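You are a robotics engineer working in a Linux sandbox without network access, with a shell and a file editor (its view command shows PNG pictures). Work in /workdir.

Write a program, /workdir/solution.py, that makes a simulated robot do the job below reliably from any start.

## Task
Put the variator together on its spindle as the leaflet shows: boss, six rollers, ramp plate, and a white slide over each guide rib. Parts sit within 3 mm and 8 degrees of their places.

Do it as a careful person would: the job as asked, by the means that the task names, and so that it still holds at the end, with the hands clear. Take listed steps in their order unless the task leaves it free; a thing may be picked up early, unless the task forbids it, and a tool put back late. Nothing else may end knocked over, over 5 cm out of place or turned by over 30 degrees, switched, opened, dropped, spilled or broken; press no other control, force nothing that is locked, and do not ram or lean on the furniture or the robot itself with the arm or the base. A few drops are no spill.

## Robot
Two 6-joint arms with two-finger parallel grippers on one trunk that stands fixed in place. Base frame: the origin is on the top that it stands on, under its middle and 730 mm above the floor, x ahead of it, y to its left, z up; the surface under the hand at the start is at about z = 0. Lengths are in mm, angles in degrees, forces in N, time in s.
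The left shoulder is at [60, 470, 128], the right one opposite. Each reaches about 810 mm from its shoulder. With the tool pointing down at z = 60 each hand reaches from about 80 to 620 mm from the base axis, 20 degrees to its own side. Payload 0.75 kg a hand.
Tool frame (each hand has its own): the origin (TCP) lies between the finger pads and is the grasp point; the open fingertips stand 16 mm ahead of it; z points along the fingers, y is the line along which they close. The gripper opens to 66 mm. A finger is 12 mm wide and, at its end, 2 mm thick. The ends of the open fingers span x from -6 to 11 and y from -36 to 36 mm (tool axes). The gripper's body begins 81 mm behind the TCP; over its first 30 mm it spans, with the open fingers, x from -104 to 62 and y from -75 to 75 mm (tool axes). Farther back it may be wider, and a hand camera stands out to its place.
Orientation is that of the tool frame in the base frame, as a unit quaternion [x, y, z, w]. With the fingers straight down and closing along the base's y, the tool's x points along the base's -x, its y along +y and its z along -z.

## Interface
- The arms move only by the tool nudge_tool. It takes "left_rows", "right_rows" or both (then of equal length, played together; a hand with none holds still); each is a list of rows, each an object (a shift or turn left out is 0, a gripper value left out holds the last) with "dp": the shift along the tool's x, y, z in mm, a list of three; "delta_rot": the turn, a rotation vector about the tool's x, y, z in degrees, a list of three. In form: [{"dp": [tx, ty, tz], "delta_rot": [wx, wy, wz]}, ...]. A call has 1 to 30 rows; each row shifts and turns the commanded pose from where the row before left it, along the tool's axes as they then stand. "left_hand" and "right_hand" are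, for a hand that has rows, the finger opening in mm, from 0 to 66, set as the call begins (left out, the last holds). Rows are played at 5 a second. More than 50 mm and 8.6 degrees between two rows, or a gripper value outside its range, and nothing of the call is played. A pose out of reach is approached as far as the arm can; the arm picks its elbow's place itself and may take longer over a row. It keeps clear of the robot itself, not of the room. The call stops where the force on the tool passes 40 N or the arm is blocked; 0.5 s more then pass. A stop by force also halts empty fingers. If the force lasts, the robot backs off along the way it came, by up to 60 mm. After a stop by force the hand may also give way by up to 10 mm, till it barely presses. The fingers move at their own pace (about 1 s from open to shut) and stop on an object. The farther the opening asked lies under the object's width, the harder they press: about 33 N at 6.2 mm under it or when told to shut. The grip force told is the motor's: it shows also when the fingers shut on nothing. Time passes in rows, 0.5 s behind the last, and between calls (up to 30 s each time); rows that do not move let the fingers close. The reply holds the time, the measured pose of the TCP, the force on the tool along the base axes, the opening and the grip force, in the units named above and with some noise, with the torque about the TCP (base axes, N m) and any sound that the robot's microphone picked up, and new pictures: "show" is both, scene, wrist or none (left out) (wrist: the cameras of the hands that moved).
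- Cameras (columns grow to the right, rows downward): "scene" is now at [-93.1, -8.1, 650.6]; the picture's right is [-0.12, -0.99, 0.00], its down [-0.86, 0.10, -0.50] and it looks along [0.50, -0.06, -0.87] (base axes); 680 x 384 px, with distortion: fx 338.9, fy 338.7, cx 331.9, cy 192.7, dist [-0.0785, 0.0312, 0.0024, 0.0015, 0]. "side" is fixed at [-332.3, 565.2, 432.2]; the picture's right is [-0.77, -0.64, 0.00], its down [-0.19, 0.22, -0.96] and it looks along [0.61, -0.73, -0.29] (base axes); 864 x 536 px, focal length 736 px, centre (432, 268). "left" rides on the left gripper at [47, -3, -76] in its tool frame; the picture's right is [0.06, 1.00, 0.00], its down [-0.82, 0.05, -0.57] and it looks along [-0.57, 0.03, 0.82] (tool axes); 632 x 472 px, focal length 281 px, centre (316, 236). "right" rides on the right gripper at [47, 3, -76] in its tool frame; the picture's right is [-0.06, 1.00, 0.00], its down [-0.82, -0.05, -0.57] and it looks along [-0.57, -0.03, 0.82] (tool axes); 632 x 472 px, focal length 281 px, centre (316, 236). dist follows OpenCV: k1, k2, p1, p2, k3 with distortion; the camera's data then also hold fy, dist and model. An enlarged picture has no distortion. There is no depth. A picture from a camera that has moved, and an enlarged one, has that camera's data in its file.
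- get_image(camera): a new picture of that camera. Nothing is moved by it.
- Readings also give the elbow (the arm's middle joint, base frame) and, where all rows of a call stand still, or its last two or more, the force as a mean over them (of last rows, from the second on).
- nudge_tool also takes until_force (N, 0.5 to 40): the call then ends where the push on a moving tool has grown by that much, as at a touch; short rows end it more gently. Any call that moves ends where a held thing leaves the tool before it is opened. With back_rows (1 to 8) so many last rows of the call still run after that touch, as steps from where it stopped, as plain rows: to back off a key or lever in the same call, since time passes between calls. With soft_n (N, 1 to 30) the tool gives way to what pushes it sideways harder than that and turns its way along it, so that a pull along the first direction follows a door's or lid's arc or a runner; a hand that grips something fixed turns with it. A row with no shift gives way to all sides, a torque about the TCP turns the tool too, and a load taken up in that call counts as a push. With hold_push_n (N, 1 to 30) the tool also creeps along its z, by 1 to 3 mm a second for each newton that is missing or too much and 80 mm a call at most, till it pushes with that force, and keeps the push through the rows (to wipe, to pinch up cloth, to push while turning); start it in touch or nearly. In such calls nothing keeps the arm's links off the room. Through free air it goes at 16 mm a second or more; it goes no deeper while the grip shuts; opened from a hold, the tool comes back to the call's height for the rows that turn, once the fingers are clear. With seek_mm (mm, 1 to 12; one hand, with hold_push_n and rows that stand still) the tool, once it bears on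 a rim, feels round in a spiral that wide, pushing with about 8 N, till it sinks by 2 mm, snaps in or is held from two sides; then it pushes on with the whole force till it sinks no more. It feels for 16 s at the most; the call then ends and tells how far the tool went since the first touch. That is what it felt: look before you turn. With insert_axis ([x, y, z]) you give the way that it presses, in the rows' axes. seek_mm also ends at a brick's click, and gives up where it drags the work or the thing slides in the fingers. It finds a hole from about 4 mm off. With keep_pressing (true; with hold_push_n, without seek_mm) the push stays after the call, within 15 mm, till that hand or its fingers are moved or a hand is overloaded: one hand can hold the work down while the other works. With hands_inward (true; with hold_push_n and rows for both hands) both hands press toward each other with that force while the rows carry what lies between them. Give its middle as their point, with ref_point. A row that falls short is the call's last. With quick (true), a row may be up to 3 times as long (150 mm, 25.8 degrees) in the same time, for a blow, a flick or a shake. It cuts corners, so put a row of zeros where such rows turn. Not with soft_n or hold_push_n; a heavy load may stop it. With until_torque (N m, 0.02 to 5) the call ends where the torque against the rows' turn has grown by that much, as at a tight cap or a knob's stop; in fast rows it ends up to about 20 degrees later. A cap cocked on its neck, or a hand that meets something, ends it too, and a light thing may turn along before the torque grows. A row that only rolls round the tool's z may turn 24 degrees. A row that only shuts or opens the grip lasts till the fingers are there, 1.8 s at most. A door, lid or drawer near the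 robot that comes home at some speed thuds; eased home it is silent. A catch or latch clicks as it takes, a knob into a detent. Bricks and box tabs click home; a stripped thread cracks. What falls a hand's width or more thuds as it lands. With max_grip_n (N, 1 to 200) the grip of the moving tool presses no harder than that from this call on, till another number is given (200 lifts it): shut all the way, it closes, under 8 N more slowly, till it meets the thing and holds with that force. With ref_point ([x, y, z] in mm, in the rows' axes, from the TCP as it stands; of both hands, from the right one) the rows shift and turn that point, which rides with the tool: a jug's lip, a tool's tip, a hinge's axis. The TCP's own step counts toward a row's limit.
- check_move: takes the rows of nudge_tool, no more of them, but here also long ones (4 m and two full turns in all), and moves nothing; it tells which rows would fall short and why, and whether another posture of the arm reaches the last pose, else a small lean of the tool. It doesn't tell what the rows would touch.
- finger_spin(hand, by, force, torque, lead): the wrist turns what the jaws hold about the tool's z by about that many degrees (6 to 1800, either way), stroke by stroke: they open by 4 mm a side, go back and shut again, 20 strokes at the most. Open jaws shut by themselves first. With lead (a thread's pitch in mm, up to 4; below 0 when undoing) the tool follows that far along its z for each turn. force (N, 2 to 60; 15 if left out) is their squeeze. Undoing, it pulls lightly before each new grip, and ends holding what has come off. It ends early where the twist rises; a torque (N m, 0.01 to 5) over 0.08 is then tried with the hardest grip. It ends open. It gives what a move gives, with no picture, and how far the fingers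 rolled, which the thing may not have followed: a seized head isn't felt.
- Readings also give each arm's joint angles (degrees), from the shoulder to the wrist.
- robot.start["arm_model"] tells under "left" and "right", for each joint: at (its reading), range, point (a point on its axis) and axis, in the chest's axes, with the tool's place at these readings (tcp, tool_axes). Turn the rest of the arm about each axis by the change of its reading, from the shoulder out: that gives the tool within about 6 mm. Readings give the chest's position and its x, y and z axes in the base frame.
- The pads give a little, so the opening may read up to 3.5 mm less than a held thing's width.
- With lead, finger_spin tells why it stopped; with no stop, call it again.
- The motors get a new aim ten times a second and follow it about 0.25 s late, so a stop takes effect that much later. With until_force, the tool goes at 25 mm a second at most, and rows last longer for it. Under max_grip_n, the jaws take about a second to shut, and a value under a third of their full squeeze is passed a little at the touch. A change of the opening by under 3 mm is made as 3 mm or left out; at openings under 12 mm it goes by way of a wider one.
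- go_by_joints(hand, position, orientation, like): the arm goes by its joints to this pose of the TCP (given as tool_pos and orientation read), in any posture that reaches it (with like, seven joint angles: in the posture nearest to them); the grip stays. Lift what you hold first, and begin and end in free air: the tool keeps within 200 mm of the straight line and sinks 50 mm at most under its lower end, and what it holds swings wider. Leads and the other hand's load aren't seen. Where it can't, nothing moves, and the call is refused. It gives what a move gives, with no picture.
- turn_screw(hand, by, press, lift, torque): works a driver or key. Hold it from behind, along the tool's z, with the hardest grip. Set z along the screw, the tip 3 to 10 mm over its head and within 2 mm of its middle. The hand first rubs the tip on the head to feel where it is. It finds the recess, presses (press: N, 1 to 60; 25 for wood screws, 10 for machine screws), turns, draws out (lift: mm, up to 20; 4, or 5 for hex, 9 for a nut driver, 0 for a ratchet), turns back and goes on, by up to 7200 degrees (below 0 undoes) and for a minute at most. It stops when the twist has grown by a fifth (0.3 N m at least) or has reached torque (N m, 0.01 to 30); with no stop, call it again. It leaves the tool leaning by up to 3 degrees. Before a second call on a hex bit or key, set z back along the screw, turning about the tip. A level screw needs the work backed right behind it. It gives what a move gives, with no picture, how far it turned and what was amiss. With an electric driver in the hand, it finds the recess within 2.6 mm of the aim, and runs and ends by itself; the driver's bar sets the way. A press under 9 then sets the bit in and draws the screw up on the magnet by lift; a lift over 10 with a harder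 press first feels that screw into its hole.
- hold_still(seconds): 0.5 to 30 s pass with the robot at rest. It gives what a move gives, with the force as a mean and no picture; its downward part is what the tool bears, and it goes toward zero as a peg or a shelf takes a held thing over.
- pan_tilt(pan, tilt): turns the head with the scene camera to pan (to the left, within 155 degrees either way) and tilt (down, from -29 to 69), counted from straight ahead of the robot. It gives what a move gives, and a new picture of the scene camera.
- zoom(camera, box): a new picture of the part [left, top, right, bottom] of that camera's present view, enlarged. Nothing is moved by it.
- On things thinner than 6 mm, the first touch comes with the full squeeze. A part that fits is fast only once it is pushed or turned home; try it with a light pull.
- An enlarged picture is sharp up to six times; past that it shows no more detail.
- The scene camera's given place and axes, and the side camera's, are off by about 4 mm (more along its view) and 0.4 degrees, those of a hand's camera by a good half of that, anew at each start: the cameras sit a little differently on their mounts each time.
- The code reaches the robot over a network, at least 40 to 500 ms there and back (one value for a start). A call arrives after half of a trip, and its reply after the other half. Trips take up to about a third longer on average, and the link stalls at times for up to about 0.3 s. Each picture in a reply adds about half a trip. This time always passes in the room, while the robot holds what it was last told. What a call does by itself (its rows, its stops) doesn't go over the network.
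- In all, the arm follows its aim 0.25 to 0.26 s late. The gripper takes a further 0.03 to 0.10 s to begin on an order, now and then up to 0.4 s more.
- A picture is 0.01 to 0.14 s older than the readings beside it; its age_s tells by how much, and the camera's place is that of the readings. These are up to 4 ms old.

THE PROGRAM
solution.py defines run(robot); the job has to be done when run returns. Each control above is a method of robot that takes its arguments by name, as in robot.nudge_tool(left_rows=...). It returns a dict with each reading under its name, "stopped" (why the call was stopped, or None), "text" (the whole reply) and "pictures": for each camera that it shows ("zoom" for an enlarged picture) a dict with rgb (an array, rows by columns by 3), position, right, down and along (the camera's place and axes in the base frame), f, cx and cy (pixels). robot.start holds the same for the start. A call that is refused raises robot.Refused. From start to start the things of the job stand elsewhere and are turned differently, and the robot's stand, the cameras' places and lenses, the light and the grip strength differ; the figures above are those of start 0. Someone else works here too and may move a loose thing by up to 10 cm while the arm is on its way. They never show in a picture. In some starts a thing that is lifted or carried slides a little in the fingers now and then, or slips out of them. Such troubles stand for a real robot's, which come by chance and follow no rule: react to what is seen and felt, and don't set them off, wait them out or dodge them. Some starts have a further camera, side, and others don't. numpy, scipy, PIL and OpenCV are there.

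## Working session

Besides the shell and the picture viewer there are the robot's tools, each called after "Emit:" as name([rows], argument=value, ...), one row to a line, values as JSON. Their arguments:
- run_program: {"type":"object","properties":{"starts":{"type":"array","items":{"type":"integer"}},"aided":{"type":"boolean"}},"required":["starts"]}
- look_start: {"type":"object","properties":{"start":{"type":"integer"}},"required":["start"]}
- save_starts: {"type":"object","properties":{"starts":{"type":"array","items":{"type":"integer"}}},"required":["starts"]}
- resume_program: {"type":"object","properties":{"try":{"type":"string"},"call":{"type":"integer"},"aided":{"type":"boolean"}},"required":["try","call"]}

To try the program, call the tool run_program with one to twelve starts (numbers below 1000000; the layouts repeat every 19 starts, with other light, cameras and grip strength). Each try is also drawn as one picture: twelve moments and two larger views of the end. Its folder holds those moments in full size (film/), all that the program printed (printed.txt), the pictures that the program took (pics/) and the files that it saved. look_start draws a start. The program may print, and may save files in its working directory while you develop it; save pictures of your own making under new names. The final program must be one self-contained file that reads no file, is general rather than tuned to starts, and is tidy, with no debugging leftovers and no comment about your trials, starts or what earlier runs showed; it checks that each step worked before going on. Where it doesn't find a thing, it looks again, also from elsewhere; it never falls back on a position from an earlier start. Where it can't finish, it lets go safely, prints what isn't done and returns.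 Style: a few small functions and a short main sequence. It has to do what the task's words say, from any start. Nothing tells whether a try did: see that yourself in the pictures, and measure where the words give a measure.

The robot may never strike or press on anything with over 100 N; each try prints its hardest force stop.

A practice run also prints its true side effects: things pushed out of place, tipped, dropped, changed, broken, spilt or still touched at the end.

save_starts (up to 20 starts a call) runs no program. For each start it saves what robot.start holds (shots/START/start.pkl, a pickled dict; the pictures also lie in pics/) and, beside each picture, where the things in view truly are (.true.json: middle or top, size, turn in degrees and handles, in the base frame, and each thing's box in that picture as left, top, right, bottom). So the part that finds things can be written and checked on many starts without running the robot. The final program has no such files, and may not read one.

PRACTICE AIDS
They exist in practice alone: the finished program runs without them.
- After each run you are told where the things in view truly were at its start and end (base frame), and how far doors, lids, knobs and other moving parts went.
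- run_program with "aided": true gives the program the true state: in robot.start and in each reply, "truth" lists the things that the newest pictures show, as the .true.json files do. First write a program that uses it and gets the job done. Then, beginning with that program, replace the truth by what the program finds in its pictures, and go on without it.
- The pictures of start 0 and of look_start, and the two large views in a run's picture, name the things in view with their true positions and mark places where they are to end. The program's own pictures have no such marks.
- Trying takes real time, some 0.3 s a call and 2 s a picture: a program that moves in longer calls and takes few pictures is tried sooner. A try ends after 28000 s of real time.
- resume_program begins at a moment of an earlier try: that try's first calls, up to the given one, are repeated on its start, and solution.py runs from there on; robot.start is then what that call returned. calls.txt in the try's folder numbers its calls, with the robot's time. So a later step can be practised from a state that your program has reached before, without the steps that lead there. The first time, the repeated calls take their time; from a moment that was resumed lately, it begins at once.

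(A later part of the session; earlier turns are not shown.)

View /workdir/v/a.png

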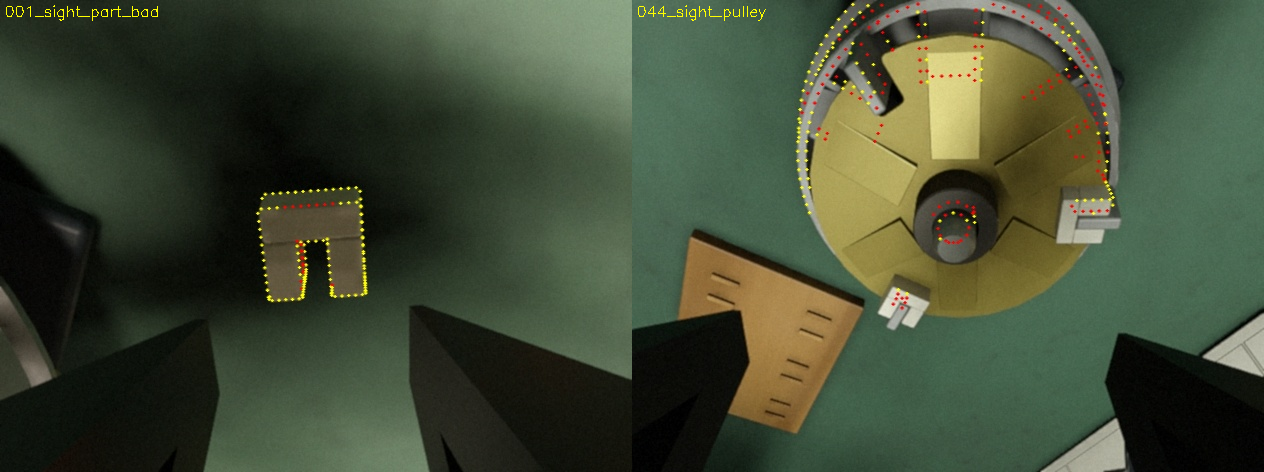

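```bash
cd /workdir && ls && wc -l src/* && cat build.sh && cat dev.py && cat exp3.py exp4.py
```

```text
base.py
build.sh
cal_011_start20.pkl
cal_012_start22.pkl
cal_012_start24.pkl
cal_012_start31.pkl
dev.py
e1.py
ed.py
exp.py
exp2.py
exp3.py
exp4.py
exp_plate.py
fitlib.py
held.py
kin.py
lib.py
mont.py
pics
prt.py
pul.pkl
pul.py
pul2.pkl
runs
shots
sl.py
solution.py
src
src_old
start0
summ.sh
t1.py
t10.py
t11.py
t2.py
t3.py
t4.py
t5.py
t6.py
t7.py
t8.py
t9.py
v
  116 src/a_geometry.py
  230 src/b_vision.py
  152 src/c_models.py
  164 src/d_arm.py
  156 src/e_survey.py
  119 src/f_plan.py
  234 src/g_bench.py
  133 src/h_skills.py
   95 src/i_main.py
 1399 total
#!/bin/bash
# build.sh final | build.sh exp.py [state.pkl]
cd /workdir
cat src/*.py dev.py > lib.py
if [ "$1" = final ]; then cat src/*.py > solution.py; else cat lib.py $1 > solution.py; fi
[ -n "$2" ] && echo "STATE='$(base64 -w0 $2)'" >> solution.py
python3 -c "import solution"


# ---- development helpers (not part of the final program)
import pickle, json, time
np.set_printoptions(precision=2, suppress=True, linewidth=170)
def draw(view, shape, T, sc=2, im=None, col=(0,255,255), crop=False):
    if im is None: im=cv2.resize(view.rgb[:,:,::-1],None,fx=sc,fy=sc,interpolation=cv2.INTER_CUBIC)
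    e=view.visible(shape,T)
    if len(e)==0: return im
    uv,n=view.trace(e,T); off,w=nearest_edges(view,uv,n,1)
    for p,ww in zip(uv,w): cv2.circle(im,tuple(int(x) for x in (((p+.5)*sc-.5)*16).round()),16,col if ww>.3 else (0,0,255),-1,cv2.LINE_AA,4)
    if crop:
        a=((uv.min(0)-15)*sc).astype(int).clip(0); b=((uv.max(0)+15)*sc).astype(int); im=im[a[1]:b[1],a[0]:b[0]]
    return im
def loadpic(path):
    j=json.load(open(path[:-4]+'.json')); j={k:(np.array(v) if isinstance(v,list) else v) for k,v in j.items()}
    j['rgb']=cv2.imread(path)[:,:,::-1].copy(); return j
def loadview(path):
    p=loadpic(path); return View(p,camera_pose(p))
def slim(v): return dict(pic=dict(rgb=cv2.imencode('.png',v.rgb)[1],f=v.f,cx=v.centre[0]+.5,cy=v.centre[1]+.5),camera=v.camera,balance=v.balance)
def fat(d,blockers=()):
    p=dict(d['pic']); p['rgb']=cv2.imdecode(p['rgb'],1); return View(p,d['camera'],blockers,d['balance'])
KINDS={k.name:k for k in (BOSS,ROLLER,PLATE,SLIDE)}
TRUE={'variator boss':'boss','roller weight':'roller','ramp plate':'ramp plate','plate slide':'slide'}
def truth(start):
    import glob
    out={}
    for f in glob.glob(f'shots/{start%19}/pics/*.true.json'):
        for t in json.load(open(f))['things']:
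            if t['name'] in TRUE: out[tuple(np.round(np.array(t['centre'][:2])/4))]=(TRUE[t['name']],np.array(t['centre']),t['yaw'])
    return list(out.values())
import os
CLOCK=[0]; SHOT=[0]
def say(*a): print(f'{CLOCK[0]:6.1f}',*a)
def trace(moves=False):
    g=globals()
    def wrapf(owner,name,after):
        f=getattr(owner,name) if owner else g[name]
        def w(*a,**k):
            try: r=f(*a,**k)
            except Trouble as e:
                if not getattr(e,'told',0):
                    say('  !!',name,e); e.told=1
                    if name.startswith('sight'):
                        view,shape,fit,guess=LAST; n=snap(name+'_bad',view,[(shape,fit.pose)]); say('  bad #',n,f'{fit.score:.2f}',gap(guess,fit.pose))
                        pickle.dump((slim(view),guess,fit.pose,[(s_,T) for s_,T in view.blockers]),open(f'bad_{n}.pkl','wb'))
                raise
            after(r,*a,**k); return r
        if owner: setattr(owner,name,w)
        else: g[name]=w
    def snap(name,view,items):
        im=None
        for sh,T in items: im=draw(view,sh,T,1,im)
        SHOT[0]+=1; cv2.imwrite(f'{SHOT[0]:03d}_{name}.jpg',im); return SHOT[0]
    def note(r,s,reply): CLOCK[0]=reply['time']; s.F=np.array(reply[s.side+'_wrist_force']); s.last=reply
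    wrapf(Arm,'note',note)
    if moves: wrapf(Arm,'move',lambda r,s,goal,speed=60,**k:say('    move',speed,goal[:3,3].round(1),'off',gap(goal,s.tool)[[0,1,2,5]],'F',s.F,'w',s.width))
    wrapf(Arm,'approach',lambda r,s,g,*a:say('   approach',r,gap(g,s.tool)[:3]@g[:3,:3]))
    wrapf(None,'sink',lambda r,s,g,*a:say('   sink',bool(r<2.2),gap(g,s.tool)[:3],s.F))
    def loc(r,view,shape,guesses,*a,**k):
        LAST[:]=[view,shape,r,guesses[0]]
    LAST=[]; wrapf(None,'locate',loc)
    def fitted(name):
        def f(r,*a,**k):
            view,shape,fit,guess=LAST; say(' ',name,'#',snap(name,view,[(shape,fit.pose)]),f'{fit.score:.2f}','gap',gap(guess,fit.pose),*([untwist(r)] if name=='sight_held' else []))
        return f
    for n in ('sight_part','sight_held','sight_pulley','pulley_error'): wrapf(None,n,fitted(n))
    wrapf(None,'recognise',lambda r,view,kind,p:say('  recognise',kind.name,f'{r[0]:.2f}',r[1].pose[:3,3].round(),'rest',r[1].rest))
    wrapf(None,'next_move',lambda m,b:say('PLAN',m.part.kind.name,m.part.pose[:3,3].round(),'rest',m.part.rest,'ASTRAY'*m.part.astray,m.grip.arm.side,f'yaw {heading(-m.grip.tool[:,0]):.0f} lean {lean_of(m.grip.tool):.0f} w {m.grip.width} cost {m.grip.cost:.1f} -> seat {m.drop.seat}',m.drop.target[:3,3].round(),f'lean {lean_of(m.drop.target@inv(m.part.pose)@m.grip.tool):.0f} cost {m.drop.cost:.1f}'))
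    wrapf(None,'advance',lambda r,b:checkpoint(b))
    FIT=[]; wrapf(None,'refine',lambda r,*a,**k:FIT.__setitem__(slice(None),[r]))
    wrapf(None,'in_seat',lambda r,views,kind,seat:say('  seated',kind.name,r is not None,f'{FIT[0].score:.2f} {shown_in(views,kind,FIT[0]):.2f}',untwist(inv(seat)@FIT[0].pose).round(1)))
    wrapf(None,'find_stray',lambda r,b,views,kind,p:say('  stray',kind.name,p.round(),f'{r.score:.2f}',*([] if r.pose is None else [r.pose[:3,3].round(1),r.pose[:3,2],'#',[snap('stray',v,[(kind.shape,r.pose)]) for v in views]])))
    wrapf(None,'close_views',lambda r,b:pickle.dump(([slim(v) for v in r],[v.blockers[0][1] for v in r],b.pulley,[(k.name,n) for k,n in b.fitted]),open(f'close_{b.robot.n}.pkl','wb')))
    tr=Arm.swing
    def swing(s,goal):
        z=[s.tool_at(q,s.flaws)[2,3] for q in np.linspace(s.joints,goal,15)]
        if min(z)<122: say('  SAG',np.round([z[0],min(z),z[-1]]))
        r=tr(s,goal)
        if not r: say('  REFUSED',s.side,s.joints.round(),goal.round())
        return r
    Arm.swing=swing
    wrapf(None,'notch_offset',lambda r,b,seat:say(f'  notch {r:.2f}'))
    wrapf(None,'calibrate',lambda r,b,arm:say('CAL',arm.side,len(arm.sightings),arm.flaws,'pulley',b.pulley[:3,3]))
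import base64, io, zlib
class Proxy:
    def __init__(s,r): s.r=r; s.n=0; s.start=r.start; s.Refused=r.Refused
    def __getattr__(s,k):
        f=getattr(s.r,k)
        def w(**a): s.n+=1; return f(**a)
        return w
def checkpoint(b):
    class P(pickle.Pickler):
        def persistent_id(s,o):
            if o is b.robot: return 'robot'
            if isinstance(o,Kind): return o.name
            if isinstance(o,np.ndarray) and o.ndim==3 and o.size>1e5: return o.shape
            if isinstance(o,type) and o.__name__ in globals() and o is globals()[o.__name__] and o.__module__==Bench.__module__: return '#'+o.__name__
    with open(f'state_{b.robot.n}.pkl','wb') as f: P(f).dump(b)
def restore(robot):
    class U(pickle.Unpickler):
        def persistent_load(s,i): return np.zeros(i,np.uint8) if isinstance(i,tuple) else robot if i=='robot' else globals()[i[1:]] if i[0]=='#' else KINDS[i]
    return U(io.BytesIO(base64.b64decode(STATE))).load()
_run=run
def run(robot):
    trace(); robot=Proxy(robot); b=restore(robot); robot.n=N0
    globals()['Bench']=lambda r:b
    globals()['checkpoint']=lambda b:0
    try: _run(robot)
    finally: print(" "*2600)
N0=0
_run=run; _insert=insert
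def run(robot):
    trace(); robot=Proxy(robot)
    if 'STATE' in globals(): b=restore(robot); globals()['Bench']=lambda r:b
    rng=np.random.default_rng(int(abs(robot.start['right_tool_pos'][0])*10)+SEED); count={}
    def insert(bench,drop):
        arm,kind,held=bench.right,bench.load.part.kind,bench.load.held
        count[kind]=n=count.get(kind,0)+1
        if n not in DROPS.get(kind.name,()): return _insert(bench,drop)
        T=above(drop.target@inv(held)); 
        if rng.random()<0.6:
            a=rng.uniform(0,6.28); p=bench.pulley[:3,3]+50*np.sqrt(rng.random())*np.array([np.cos(a),np.sin(a),0]); T[:2,3]+=(p-drop.target[:3,3])[:2]
            arm.travel(T)
        else:
            arm.travel(T); arm.move(raised(drop.target,kind.entry+rng.uniform(5,45))@inv(held))
        say('DROP',kind.name,(inv(bench.pulley)@arm.tool@held)[:3,3].round())
        arm.grip(kind.width+10); arm.grip(0); raise Trouble('dropped on purpose')
    globals()['insert']=insert
    try:
        bench=Bench(robot)
        for _ in range(STEPS):
            try:
                if step(bench): break
            except Trouble as t:
                print('Setback:',t)
                for arm in bench.arms: arm.mishaps.append(arm.tool)
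    finally: print(" "*2600)
SEED=0; STEPS=60; DROPS={'roller':(1,3,5,7,9),'slide':(1,3,5)}
```

```bash
cd /workdir && cat src/a_geometry* src/b_vision* src/c_models*
```

```text
"""Assemble the variator: boss, six rollers, ramp plate, three slides.

Every pose is a 4 x 4 matrix in mm.  Parts are measured by fitting edge models to
enlarged pictures, and the hand is steered by what its own camera sees.
"""
import contextlib
import functools
import itertools
from collections import namedtuple

import cv2
import numpy as np
from numpy.linalg import inv, norm
from scipy.optimize import least_squares
from scipy.spatial import ConvexHull
from scipy.spatial.transform import Rotation


class Trouble(Exception):
    """A step did not work; the scene has to be looked at afresh."""


# ---------------------------------------------------------------- geometry

def pose(position=(0, 0, 0), axes=np.eye(3)):
    T = np.eye(4)
    T[:3, :3], T[:3, 3] = axes, position
    return T


def shift(x=0.0, y=0.0, z=0.0):
    return pose((x, y, z))


def raised(T, by):
    return shift(z=by) @ T


def turn(axis, degrees):
    i, j = {'x': (1, 2), 'y': (2, 0), 'z': (0, 1)}[axis]
    T = np.eye(4)
    T[i, i] = T[j, j] = np.cos(np.radians(degrees))
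    T[j, i] = np.sin(np.radians(degrees))
    T[i, j] = -T[j, i]
    return T


def twist(v):
    """The pose made of a shift v[:3] and a rotation vector v[3:] in degrees."""
    return pose(v[:3], cv2.Rodrigues(np.radians(np.asarray(v[3:], float)))[0])


def untwist(T):
    return np.r_[T[:3, 3], Rotation.from_matrix(T[:3, :3]).as_rotvec(degrees=True)]


def apply(T, points):
    return np.asarray(points) @ T[:3, :3].T + T[:3, 3]


def gap(T, goal):
    """Shift and rotation vector, along the base axes, that lead from T to goal."""
    return np.r_[goal[:3, 3] - T[:3, 3], untwist(goal @ inv(T))[3:]]


def moved(T, v):
    """T shifted, and turned about its own origin, along the base axes."""
    return pose(T[:3, 3] + v[:3], twist(v)[:3, :3] @ T[:3, :3])


def heading(v):
    return np.degrees(np.arctan2(v[1], v[0]))


def wrap(angle, period=360):
    return (angle + period / 2) % period - period / 2


def tool_pose(position, yaw, lean=0):
    """Fingers down, closing level, their tips leaning by `lean` toward `yaw`."""
    return pose(position) @ turn('z', yaw) @ turn('y', 180 - lean)


# -------------------------------------------------------------- kinematics

SIGN = {'right': 1, 'left': -1}
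UPPER_ARM, FOREARM, WRIST_TO_TCP = (60, 0, 300), 300.0, 199.7
JOINT_LOW = np.array([-120, -60, 26, -100, 12, -168])
JOINT_HIGH = np.array([120, 66, 165, 100, 120, 168])
ELBOW_ROOM = 70


def shoulder(side):
    return np.array([60, -470 * SIGN[side], 128.0])


def forward(side, q):
    s = SIGN[side]
    return (pose(shoulder(side)) @ turn('z', s * q[0]) @ turn('y', q[1]) @ pose(UPPER_ARM)
            @ turn('y', q[2] - 90) @ shift(FOREARM) @ turn('x', s * q[3]) @ turn('y', q[4])
            @ turn('x', s * q[5]) @ shift(WRIST_TO_TCP) @ turn('y', 90))


def inverse(side, T):
    """Joint angles for a tool pose, elbow up; beyond reach the arm comes out stretched."""
    s, upper = SIGN[side], norm(UPPER_ARM)
    wrist = T[:3, 3] - WRIST_TO_TCP * T[:3, 2] - shoulder(side)
    reach, rise = norm(wrist), heading([norm(wrist[:2]), wrist[2]])
    cosines = [(a * a + reach ** 2 - b * b) / (2 * a * reach)
               for a, b in ((upper, FOREARM), (FOREARM, upper))]
    above, below = np.degrees(np.arccos(np.clip(cosines, -1, 1)))
    lift = heading(UPPER_ARM[::2]) - rise - above
    R = turn('y', rise - below) @ turn('z', -heading(wrist)) @ T @ turn('y', -90)
    return np.array([s * heading(wrist), lift, 90 - lift - rise + below,
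                     s * heading([-R[2, 0], R[1, 0]]), heading([R[0, 0], norm(R[1:3, 0])]),
                     s * heading([R[0, 2], R[0, 1]])])


# ------------------------------------------------------------------ shapes

def block(x0, x1, y0, y1, z0, z1):
    return np.array(list(itertools.product((x0, x1), (y0, y1), (z0, z1))), float)


class Shape:
    """Edges to look for in pictures, and solids that hide things and stand in the way."""

    def __init__(self, step):
        self.step, self.edges, self.hulls, self.tubes = step, np.empty((0, 6)), [], []
        self.corners = []

    def path(self, points):
        for a, b in zip(np.array(points[:-1], float), np.array(points[1:], float)):
            n = max(1, round(norm(b - a) / self.step))
            along = a + np.outer((np.arange(n) + 0.5) / n, b - a)
            self.edges = np.r_[self.edges, np.c_[along, np.tile((b - a) / norm(b - a), (n, 1))]]

    def ring(self, radius, z):
        a = np.linspace(0, 2 * np.pi, max(12, round(6 * radius / self.step)), endpoint=False)
        c, s = np.cos(a), np.sin(a)
        self.edges = np.r_[self.edges, np.c_[radius * c, radius * s, z + 0 * a, -s, c, 0 * a]]

    def prism(self, polygon, bottom, top, T=np.eye(4)):
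        for z in (bottom, top):
            self.path(apply(T, [(x, y, z) for x, y in polygon + polygon[:1]]))
        for x, y in polygon:
            self.path(apply(T, [(x, y, bottom), (x, y, top)]))

    def solid(self, points):
        self.hulls.append(np.unique(ConvexHull(points).equations.round(6), axis=0))
        self.corners.append(np.array(points, float))

    def tube(self, inner, outer, bottom, top):
        self.tubes.append((inner, outer, bottom, top))
        a = np.radians(np.arange(0, 360, 15))
        self.corners.append(np.vstack([np.c_[outer * np.cos(a), outer * np.sin(a), z + 0 * a]
                                       for z in (bottom, top)]))

    def outline(self, eye):
        """Edge points with their directions, the sides of the tubes as seen from eye included."""
        edges = [self.edges]
        for (_, radius, bottom, top), side in itertools.product(self.tubes, (-1, 1)):
            a = np.arctan2(eye[1], eye[0]) + side * np.arccos(min(1, radius / norm(eye[:2])))
            edges += [[radius * np.cos(a), radius * np.sin(a), z, 0, 0, 1]
                      for z in np.arange(bottom + self.step, top - self.step / 2, self.step)]
        return np.vstack(edges)

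    def hides(self, points, eye, skin=0.25):
        rays, hidden = eye - points + 1e-9, np.zeros(len(points), bool)
        for planes in self.hulls:
            rate = rays @ planes[:, :3].T + 1e-12
            t = -(points @ planes[:, :3].T + planes[:, 3] + skin) / rate
            hidden |= (np.where(rate < 0, t, 0).max(1).clip(0)
                       < np.where(rate > 0, t, 1).min(1).clip(None, 1))
        closest = -(rays * points)[:, :2].sum(1) / (rays[:, :2] ** 2).sum(1)
        for inner, outer, bottom, top in self.tubes:
            t0, t1 = np.sort([(z - points[:, 2]) / rays[:, 2] for z in (bottom + skin, top - skin)],
                             axis=0).clip(0, 1)
            r0, r1, least = (norm((points + t[:, None] * rays)[:, :2], axis=1)
                             for t in (t0, t1, closest.clip(t0, t1)))
            hidden |= (t0 < t1) & (least < outer - skin) & (np.maximum(r0, r1) > inner + skin)
        return hidden

    def distance(self, points):
        """About how far each point is from the solids; below zero inside."""
        r, z = norm(points[:, :2], axis=1), points[:, 2]
        return np.min([(points @ h[:, :3].T + h[:, 3]).max(1) for h in self.hulls]
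                      + [np.max([a - r, r - b, c - z, z - d], 0) for a, b, c, d in self.tubes], 0)


# ---------------------------------------------------------------- pictures

Fit = namedtuple('Fit', 'score pose')


def camera_pose(picture):
    axes = np.array([picture[k] for k in ('right', 'down', 'along')], float).T
    return pose(picture['position'], Rotation.from_matrix(axes).as_matrix())


def tints(rgb):
    """Redness, blueness and brightness on a log scale, so that shade hardly alters the first two."""
    light = np.log(cv2.GaussianBlur(rgb.astype(np.float32), (0, 0), 0.7) + 8)
    return np.dstack([light[..., 0] - light[..., 1], light[..., 2] - light[..., 1], light[..., 1]])


def white_balance(rgb):
    """The tint that grey has in a picture that shows much of the green mat."""
    tint = tints(rgb).reshape(-1, 3)
    about = np.median(tint[tint[:, 0] <= np.percentile(tint[:, 0], 15)], axis=0) + (0.3, 0.12, 0)
    grey = tint[(norm((tint - about)[:, :2], axis=1) < 0.1) & (tint[:, 2] > about[2])]
    return np.r_[np.median(np.vstack([grey, about]), axis=0)[:2], 0]


class View:
    """An undistorted picture, its camera's pose, and the (shape, pose) pairs that block it."""

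    def __init__(self, picture, camera, blockers=(), balance=(0.03, -0.08, 0)):
        self.rgb, self.f, self.balance = picture['rgb'], picture['f'], balance
        self.centre = np.array([picture['cx'], picture['cy']]) - 0.5
        self.size = np.array(self.rgb.shape[1::-1])
        self.camera, self.blockers = camera, list(blockers)
        self.image = cv2.GaussianBlur(np.log(self.rgb.astype(np.float32) + 25), (0, 0), 0.7)

    def pixels(self, points):
        local = apply(inv(self.camera), points)
        return self.centre + self.f * local[..., :2] / local[..., 2:].clip(1)

    def scale(self, point):
        """Pixels per mm at this point."""
        return self.f / max(apply(inv(self.camera), point)[2], 1)

    def point(self, pixels, z):
        """Where the rays through these pixels meet the level z."""
        flat = (np.asarray(pixels) - self.centre) / self.f
        rays = np.insert(flat, 2, 1, axis=-1) @ self.camera[:3, :3].T
        return self.camera[:3, 3] + rays * (z - self.camera[2, 3]) / rays[..., 2:].clip(None, -0.05)

    def cover(self, shape, T):
        """The pixels that a shape takes up."""
        mask = np.zeros(self.rgb.shape[:2], np.uint8)
        for corners in shape.corners:
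            hull = cv2.convexHull(self.pixels(apply(T, corners)).round().astype(np.int32))
            cv2.fillConvexPoly(mask, hull, 1)
        return mask > 0

    def trace(self, edges, T):
        """Pixels of edge points, and the edges' normals in the picture."""
        at = self.pixels(apply(T, edges[:, :3]))
        along = self.pixels(apply(T, edges[:, :3] + 0.1 * edges[:, 3:])) - at
        return at, along[:, ::-1] * [1, -1] / (norm(along, axis=1)[:, None] + 1e-9)

    def visible(self, shape, T):
        eye = self.camera[:3, 3]
        edges = shape.outline(apply(inv(T), eye))
        for other, place in [(shape, T)] + self.blockers:
            edges = edges[~other.hides(apply(inv(place) @ T, edges[:, :3]), apply(inv(place), eye))]
        at, rays = self.pixels(apply(T, edges[:, :3])), edges[:, :3] - apply(inv(T), eye)
        end_on = abs((rays * edges[:, 3:]).sum(1)) > 0.95 * norm(rays, axis=1)
        return edges[(at > 3).all(1) & (at < self.size - 4).all(1) & ~end_on]

    def masks(self):
        red, blue, bright = np.moveaxis(tints(self.rgb) - self.balance, 2, 0)
        hue, strength = heading([red, -blue]), np.hypot(red, blue)
        mat = red < -0.14
        grey = ~mat & (strength < 0.17)
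        return {'mat': mat, 'grey': grey,
                'white': grey & (bright > np.median(bright[mat] if mat.any() else bright) + 0.2),
                'orange': (strength > 0.65) & (abs(hue - 29) < 17),
                'gold': (strength > 0.2) & (strength < 0.85) & (abs(hue - 84) < 12),
                'wood': (strength > 0.24) & (strength < 0.7) & (abs(hue - 55) < 17)}

    def edge_maps(self):
        """For eight directions, how much each pixel looks like an edge that faces that way."""
        image = cv2.GaussianBlur(self.image, (0, 0), 1.0)
        gx, gy = cv2.Sobel(image, -1, 1, 0) / 4, cv2.Sobel(image, -1, 0, 1) / 4
        power = [((gx * np.cos(a) + gy * np.sin(a)) ** 2).sum(2, np.float32)
                 for a in np.arange(8) * np.pi / 8]
        return [cv2.GaussianBlur(p / (p + 4 * power[k - 4] + 0.01), (0, 0), 2.0)
                for k, p in enumerate(power)]


def nearest_edges(view, at, normals, blur):
    """How far along each normal the likeliest edge of the picture lies, and its weight."""
    s, sums = np.arange(-int(3 * blur + 3), int(3 * blur + 3) + 0.1, 0.5), 0
    for aside in (-2, 0, 2):
        xy = (at + aside * normals[:, ::-1] * [-1, 1])[:, None] + s[:, None] * normals[:, None]
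        sums = sums + cv2.remap(view.image, xy.astype(np.float32), None, cv2.INTER_LINEAR,
                                borderMode=cv2.BORDER_REPLICATE)
    slope = norm(sums[:, 4:] - sums[:, :-4], axis=2) / 3
    left, mid, right, s = slope[:, :-2], slope[:, 1:-1], slope[:, 2:], s[3:-3]
    weight = ((mid >= left) & (mid > right)) * mid ** 2 / (mid ** 2 + 0.15 ** 2)
    weight = weight * np.exp(-0.5 * (s / blur) ** 2)
    best = np.arange(len(at)), weight.argmax(1)
    peak = (left - right)[best] / (2 * (left - 2 * mid + right)[best] - 1e-9)
    return s[best[1]] + 0.5 * peak.clip(-0.5, 0.5), weight[best]


def edge_pull(view, edges, T, blur):
    """How a twist of T moves each edge point across its edge, how far it should, and how surely."""
    at, normals = view.trace(edges, T)
    rays = apply(inv(view.camera) @ T, edges[:, :3])
    pull = np.c_[normals, -(normals * rays[:, :2]).sum(1) / rays[:, 2]] / rays[:, 2:]
    pull = view.f * pull @ view.camera[:3, :3].T @ T[:3, :3]
    return np.c_[pull, np.radians(np.cross(edges[:, :3], pull))], *nearest_edges(view, at, normals, blur)


def refine(views, shape, T, guess, slack, axes=np.eye(3)):
    """Pull the shape onto the pictures' edges; slack is its freedom from guess along the axes."""
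    stiffness = np.kron(np.eye(2), axes.T @ guess[:3, :3]) / np.array(slack, float)[:, None]
    for blur in (4, 3, 2, 1.5, 1):
        shown = [(view, edges) for view in views if len(edges := view.visible(shape, T)) >= 12]
        if not shown:
            return Fit(0, T)
        for _ in range(2):
            J, offsets, weights = map(np.concatenate, zip(*(edge_pull(*pair, T, blur) for pair in shown)))
            spring = (2 * blur) ** 2 * stiffness.T @ stiffness
            T = T @ twist(np.linalg.solve(J.T @ (J * weights[:, None]) + spring,
                                          J.T @ (weights * offsets) - spring @ untwist(inv(guess) @ T)))
    return Fit(weights.sum() / (len(weights) + 8), T)


def slide_over(view, shape, T, radius):
    """The shift across the view, by up to radius mm, that lays the shape best on the edges."""
    at, normals = view.trace(view.visible(shape, T), T)
    reach = int(radius * view.scale(T[:3, 3])) + 1
    votes = np.zeros((2 * reach + 1, 2 * reach + 1), np.float32)
    facing = np.round(heading(normals.T) / 22.5).astype(int) % 8
    for (u, v), k in zip(at.round().astype(int) - reach, facing):
        patch = view.edge_maps[k][max(v, 0):v + len(votes), max(u, 0):u + len(votes)]
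        votes[max(-v, 0):, max(-u, 0):][:patch.shape[0], :patch.shape[1]] += patch
    step = np.array(np.unravel_index(votes.argmax(), votes.shape))[::-1] - reach
    place = T[:3, 3] + view.camera[:3, :2] @ step / view.scale(T[:3, 3])
    return Fit(votes.max() / (len(at) + 8), pose(place, T[:3, :3]))


def best(fits):
    return max(fits, key=lambda fit: fit.score, default=Fit(0, None))


def locate(view, shape, guesses, radius, slack, axes=np.eye(3), keep=4):
    """The best fit of a shape that lies within radius mm of one of the guesses."""
    rough = sorted(((slide_over(view, shape, T, radius), T) for T in guesses), key=lambda r: -r[0].score)
    return best(refine([view], shape, fit.pose, guess, slack, axes) for fit, guess in rough[:keep])


# ------------------------------------------------------------- the variator

RIM_HEIGHT = 49.5


def pulley_shape():
    """Origin on the axis, level with the rim; x points along a guide rib."""
    s = Shape(3.0)
    for radius, z in ((55, 0), (52.1, 0), (55, -15.1), (57.6, -17), (16, 3.2), (12.1, 3.2),
                      (5, 32.4), (7, 29)):
        s.ring(radius, z)
    for tube in ((52.1, 55, -15.1, 0), (0, 56, -17, -15.7), (12.1, 16, -15.7, 3.2),
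                 (-1, 7, -15.7, 29), (-1, 5.5, 29, 31.5)):
        s.tube(*tube)
    for k in range(3):
        T = turn('z', 120 * k)
        s.prism([(40.2, -1.9), (53.9, -1.9), (53.9, 1.9), (40.2, 1.9)], -15.7, 19.5, T)
        s.solid(apply(T, block(40.2, 53.9, -1.9, 1.9, -15.7, 19.5)))
    for k in range(6):
        T = turn('z', 30 + 60 * k)
        s.path(apply(T, [(29.2, -7.7, -15.7), (29.2, 7.7, -15.7)]))
        s.solid(apply(T, [(x, y, z) for y in (-7.7, 7.7)
                          for x, z in ((29.2, -15.7), (52, -15.7), (52, -3))]))
        for side in (-1, 1):
            s.solid(apply(T, block(17, 51, 7.7 * side, 9.8 * side, -15.7, -5.1)))
            for y in (7.7, 9.8):
                s.path(apply(T, [(20, y * side, -5.1), (50, y * side, -5.1)]))
    return s


def sleeve_shape(bore, radius, length, bevel, step):
    """Origin in the middle, z along the axis."""
    s = Shape(step)
    s.tube(bore, radius, bevel - length / 2, length / 2 - bevel)
    s.tube(bore, radius - bevel, -length / 2, length / 2)
    for end in (-1, 1):
        s.ring(radius - bevel / 2, end * (length - bevel) / 2)
        s.ring(bore, end * length / 2)
    return s


def plate_shape():
    """Origin in the middle of the underside; x points along a notch."""
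    s = Shape(2.5)
    for radius, z in ((14, 14.5), (7.6, 14.5), (14, 3.5)):
        s.ring(radius, z)
    s.tube(7.6, 14, 0, 14.5)
    s.tube(7.6, 36.3, 0.4, 2.7)
    arc = [(49 * np.cos(a), 49 * np.sin(a)) for a in np.radians(np.linspace(5.6, 114.4, 36))]
    notch = [(48.8, -4.75), (36.3, -4.75), (36.3, 4.75)]
    for k in range(3):
        T = turn('z', 120 * k)
        for z in (0.4, 2.7):
            s.path(apply(T, [(x, y, z) for x, y in notch + arc]))
        s.solid(apply(T, [(x, y, z) for x, y in arc[::5] + [(14, 4.75), (-2.9, 14.5)]
                          for z in (0.4, 2.7)]))
    return s


def slide_shape():
    """Origin in the middle; the slot opens toward x, the foot is below."""
    s = Shape(1.2)
    for back, front, half, bottom, top in ((-7.5, 7.5, 8, -0.5, 7.5), (-4.7, 7.9, 4.45, -7.5, -0.5)):
        side = [(-1.9, 2.4), (front, 2.4), (front, half), (back, half)]
        s.prism(side + [(x, -y) for x, y in side[::-1]], bottom, top)
        s.solid(block(back, -1.9, -half, half, bottom, top))
        for sign in (-1, 1):
            s.solid(block(back, front, 2.4 * sign, half * sign, bottom, top))
    return s


TIP = np.array([3.3, 0, 16])


def finger_corners(opening, side, heights):
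    """Cross-sections of a finger at these heights over its tip, in the tool's frame."""
    return np.array([TIP + (x * (5 + 0.35 * h), side * (opening / 2 + y), -h) for h in heights
                     for x in (-1, 1) for y in (0.1 * h, 2 + 0.44 * h)])


def finger_shape(opening):
    s = Shape(0)
    for side in (-1, 1):
        s.solid(finger_corners(opening - 0.6, side, (-0.5, 70)))
    return s


@functools.lru_cache
def finger_points(opening):
    """Points all over the fingers, in the tool's frame."""
    heights = np.r_[0:42:3, 42:80:6]
    a, b, c, d = np.vstack([finger_corners(opening, side, heights)
                            for side in (-1, 1)]).reshape(-1, 4, 3).swapaxes(0, 1)
    return np.linspace(np.r_[a, b], np.r_[c, d], 7).reshape(-1, 3)


GRIPPER_POINTS = np.vstack([
    list(itertools.product(np.linspace(x0, x1, 4), np.linspace(-half, half, 7), (z0, z1)))
    for x0, x1, half, z0, z1 in ((-40, 40, 75, -111, -81), (-104, -40, 35, -130, -81),
                                 (40, 62, 22, -111, -72), (-35, 35, 35, -230, -111))])


class Kind:
    """A kind of part.

    colour, area: its mask and its size in square mm in a picture.
    rests: the ways it can lie on a level top; the first is the one it is fitted in.
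    hold, sizes, width: the point that the fingertips close on, the part's sizes there along its
        axes, and the one of them that the fingers must span for fitting it.
    seats, twins: its places on the pulley, and the turns that leave it looking the same.
    entry, drop: heights over its seat at which it first meets the pulley, and is let go.
    snug: how far it is pushed outward on its way down.
    spare: how much higher it may stop and still count as in.
    sure: the score from which a picture counts as showing it in its seat.
    """
    snug, spare, sure = 0, 3.5, 0.4

    def __init__(self, name, shape, **facts):
        self.name, self.shape = name, shape
        corners = np.vstack(shape.corners)
        points = np.random.default_rng(0).uniform(corners.min(0), corners.max(0), (1500, 3))
        self.radius, self.body = np.abs(corners[:, :2]).max(), points[shape.distance(points) < 0]
        vars(self).update(facts)


def spins(step, start=0):
    return [turn('z', angle) for angle in range(start, 360, step)]


PULLEY = pulley_shape()
BOSS = Kind('boss', sleeve_shape(7.3, 12, 38, 0.8, 1.5), colour='grey', area=(150, 1500),
            rests=[shift(z=19), shift(z=12) @ turn('x', 90)],
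            hold=(0, 0, 12), sizes=(24, 24, 38), width=24,
            seats=[shift(z=-10.7)], twins=spins(15), entry=62.1, drop=3)
ROLLER = Kind('roller', sleeve_shape(2.5, 9, 14, 0.8, 1.2), colour='orange', area=(40, 900),
              rests=[shift(z=9) @ turn('x', 90), shift(z=7)],
              hold=(0, 0, 0), sizes=(18, 18, 14), width=14,
              seats=[T @ shift(25.3, 0, -6.7) @ turn('x', 90) for T in spins(60, 30)],
              twins=[turn('x', flip) @ T for flip in (0, 180) for T in spins(5)], entry=11, drop=4)
PLATE = Kind('ramp plate', plate_shape(), colour='gold', area=(1500, 9000), rests=[np.eye(4)],
             hold=(0, 0, 7), sizes=(28, 28, 28), width=28,
             seats=[shift(z=8.3)], twins=spins(120), entry=24.1, drop=0)
SLIDE = Kind('slide', slide_shape(), colour='white', area=(40, 700),
             rests=[shift(z=z) @ turn(axis, angle) for z, axis, angle in (
                 (7.5, 'x', 0), (7.5, 'y', -90), (7.7, 'y', 90), (8, 'x', 90), (8, 'x', -90),
                 (7.5, 'x', 180))],
             hold=(0, 0, 2), sizes=(15, 16, 15), width=16,
             seats=[T @ shift(41.6, 0, 11.5) for T in spins(120)], twins=[np.eye(4)], entry=15.5, drop=0,
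             snug=1.5, spare=2.2, sure=0.5)
ORDER = (BOSS, ROLLER, PLATE, SLIDE)
```

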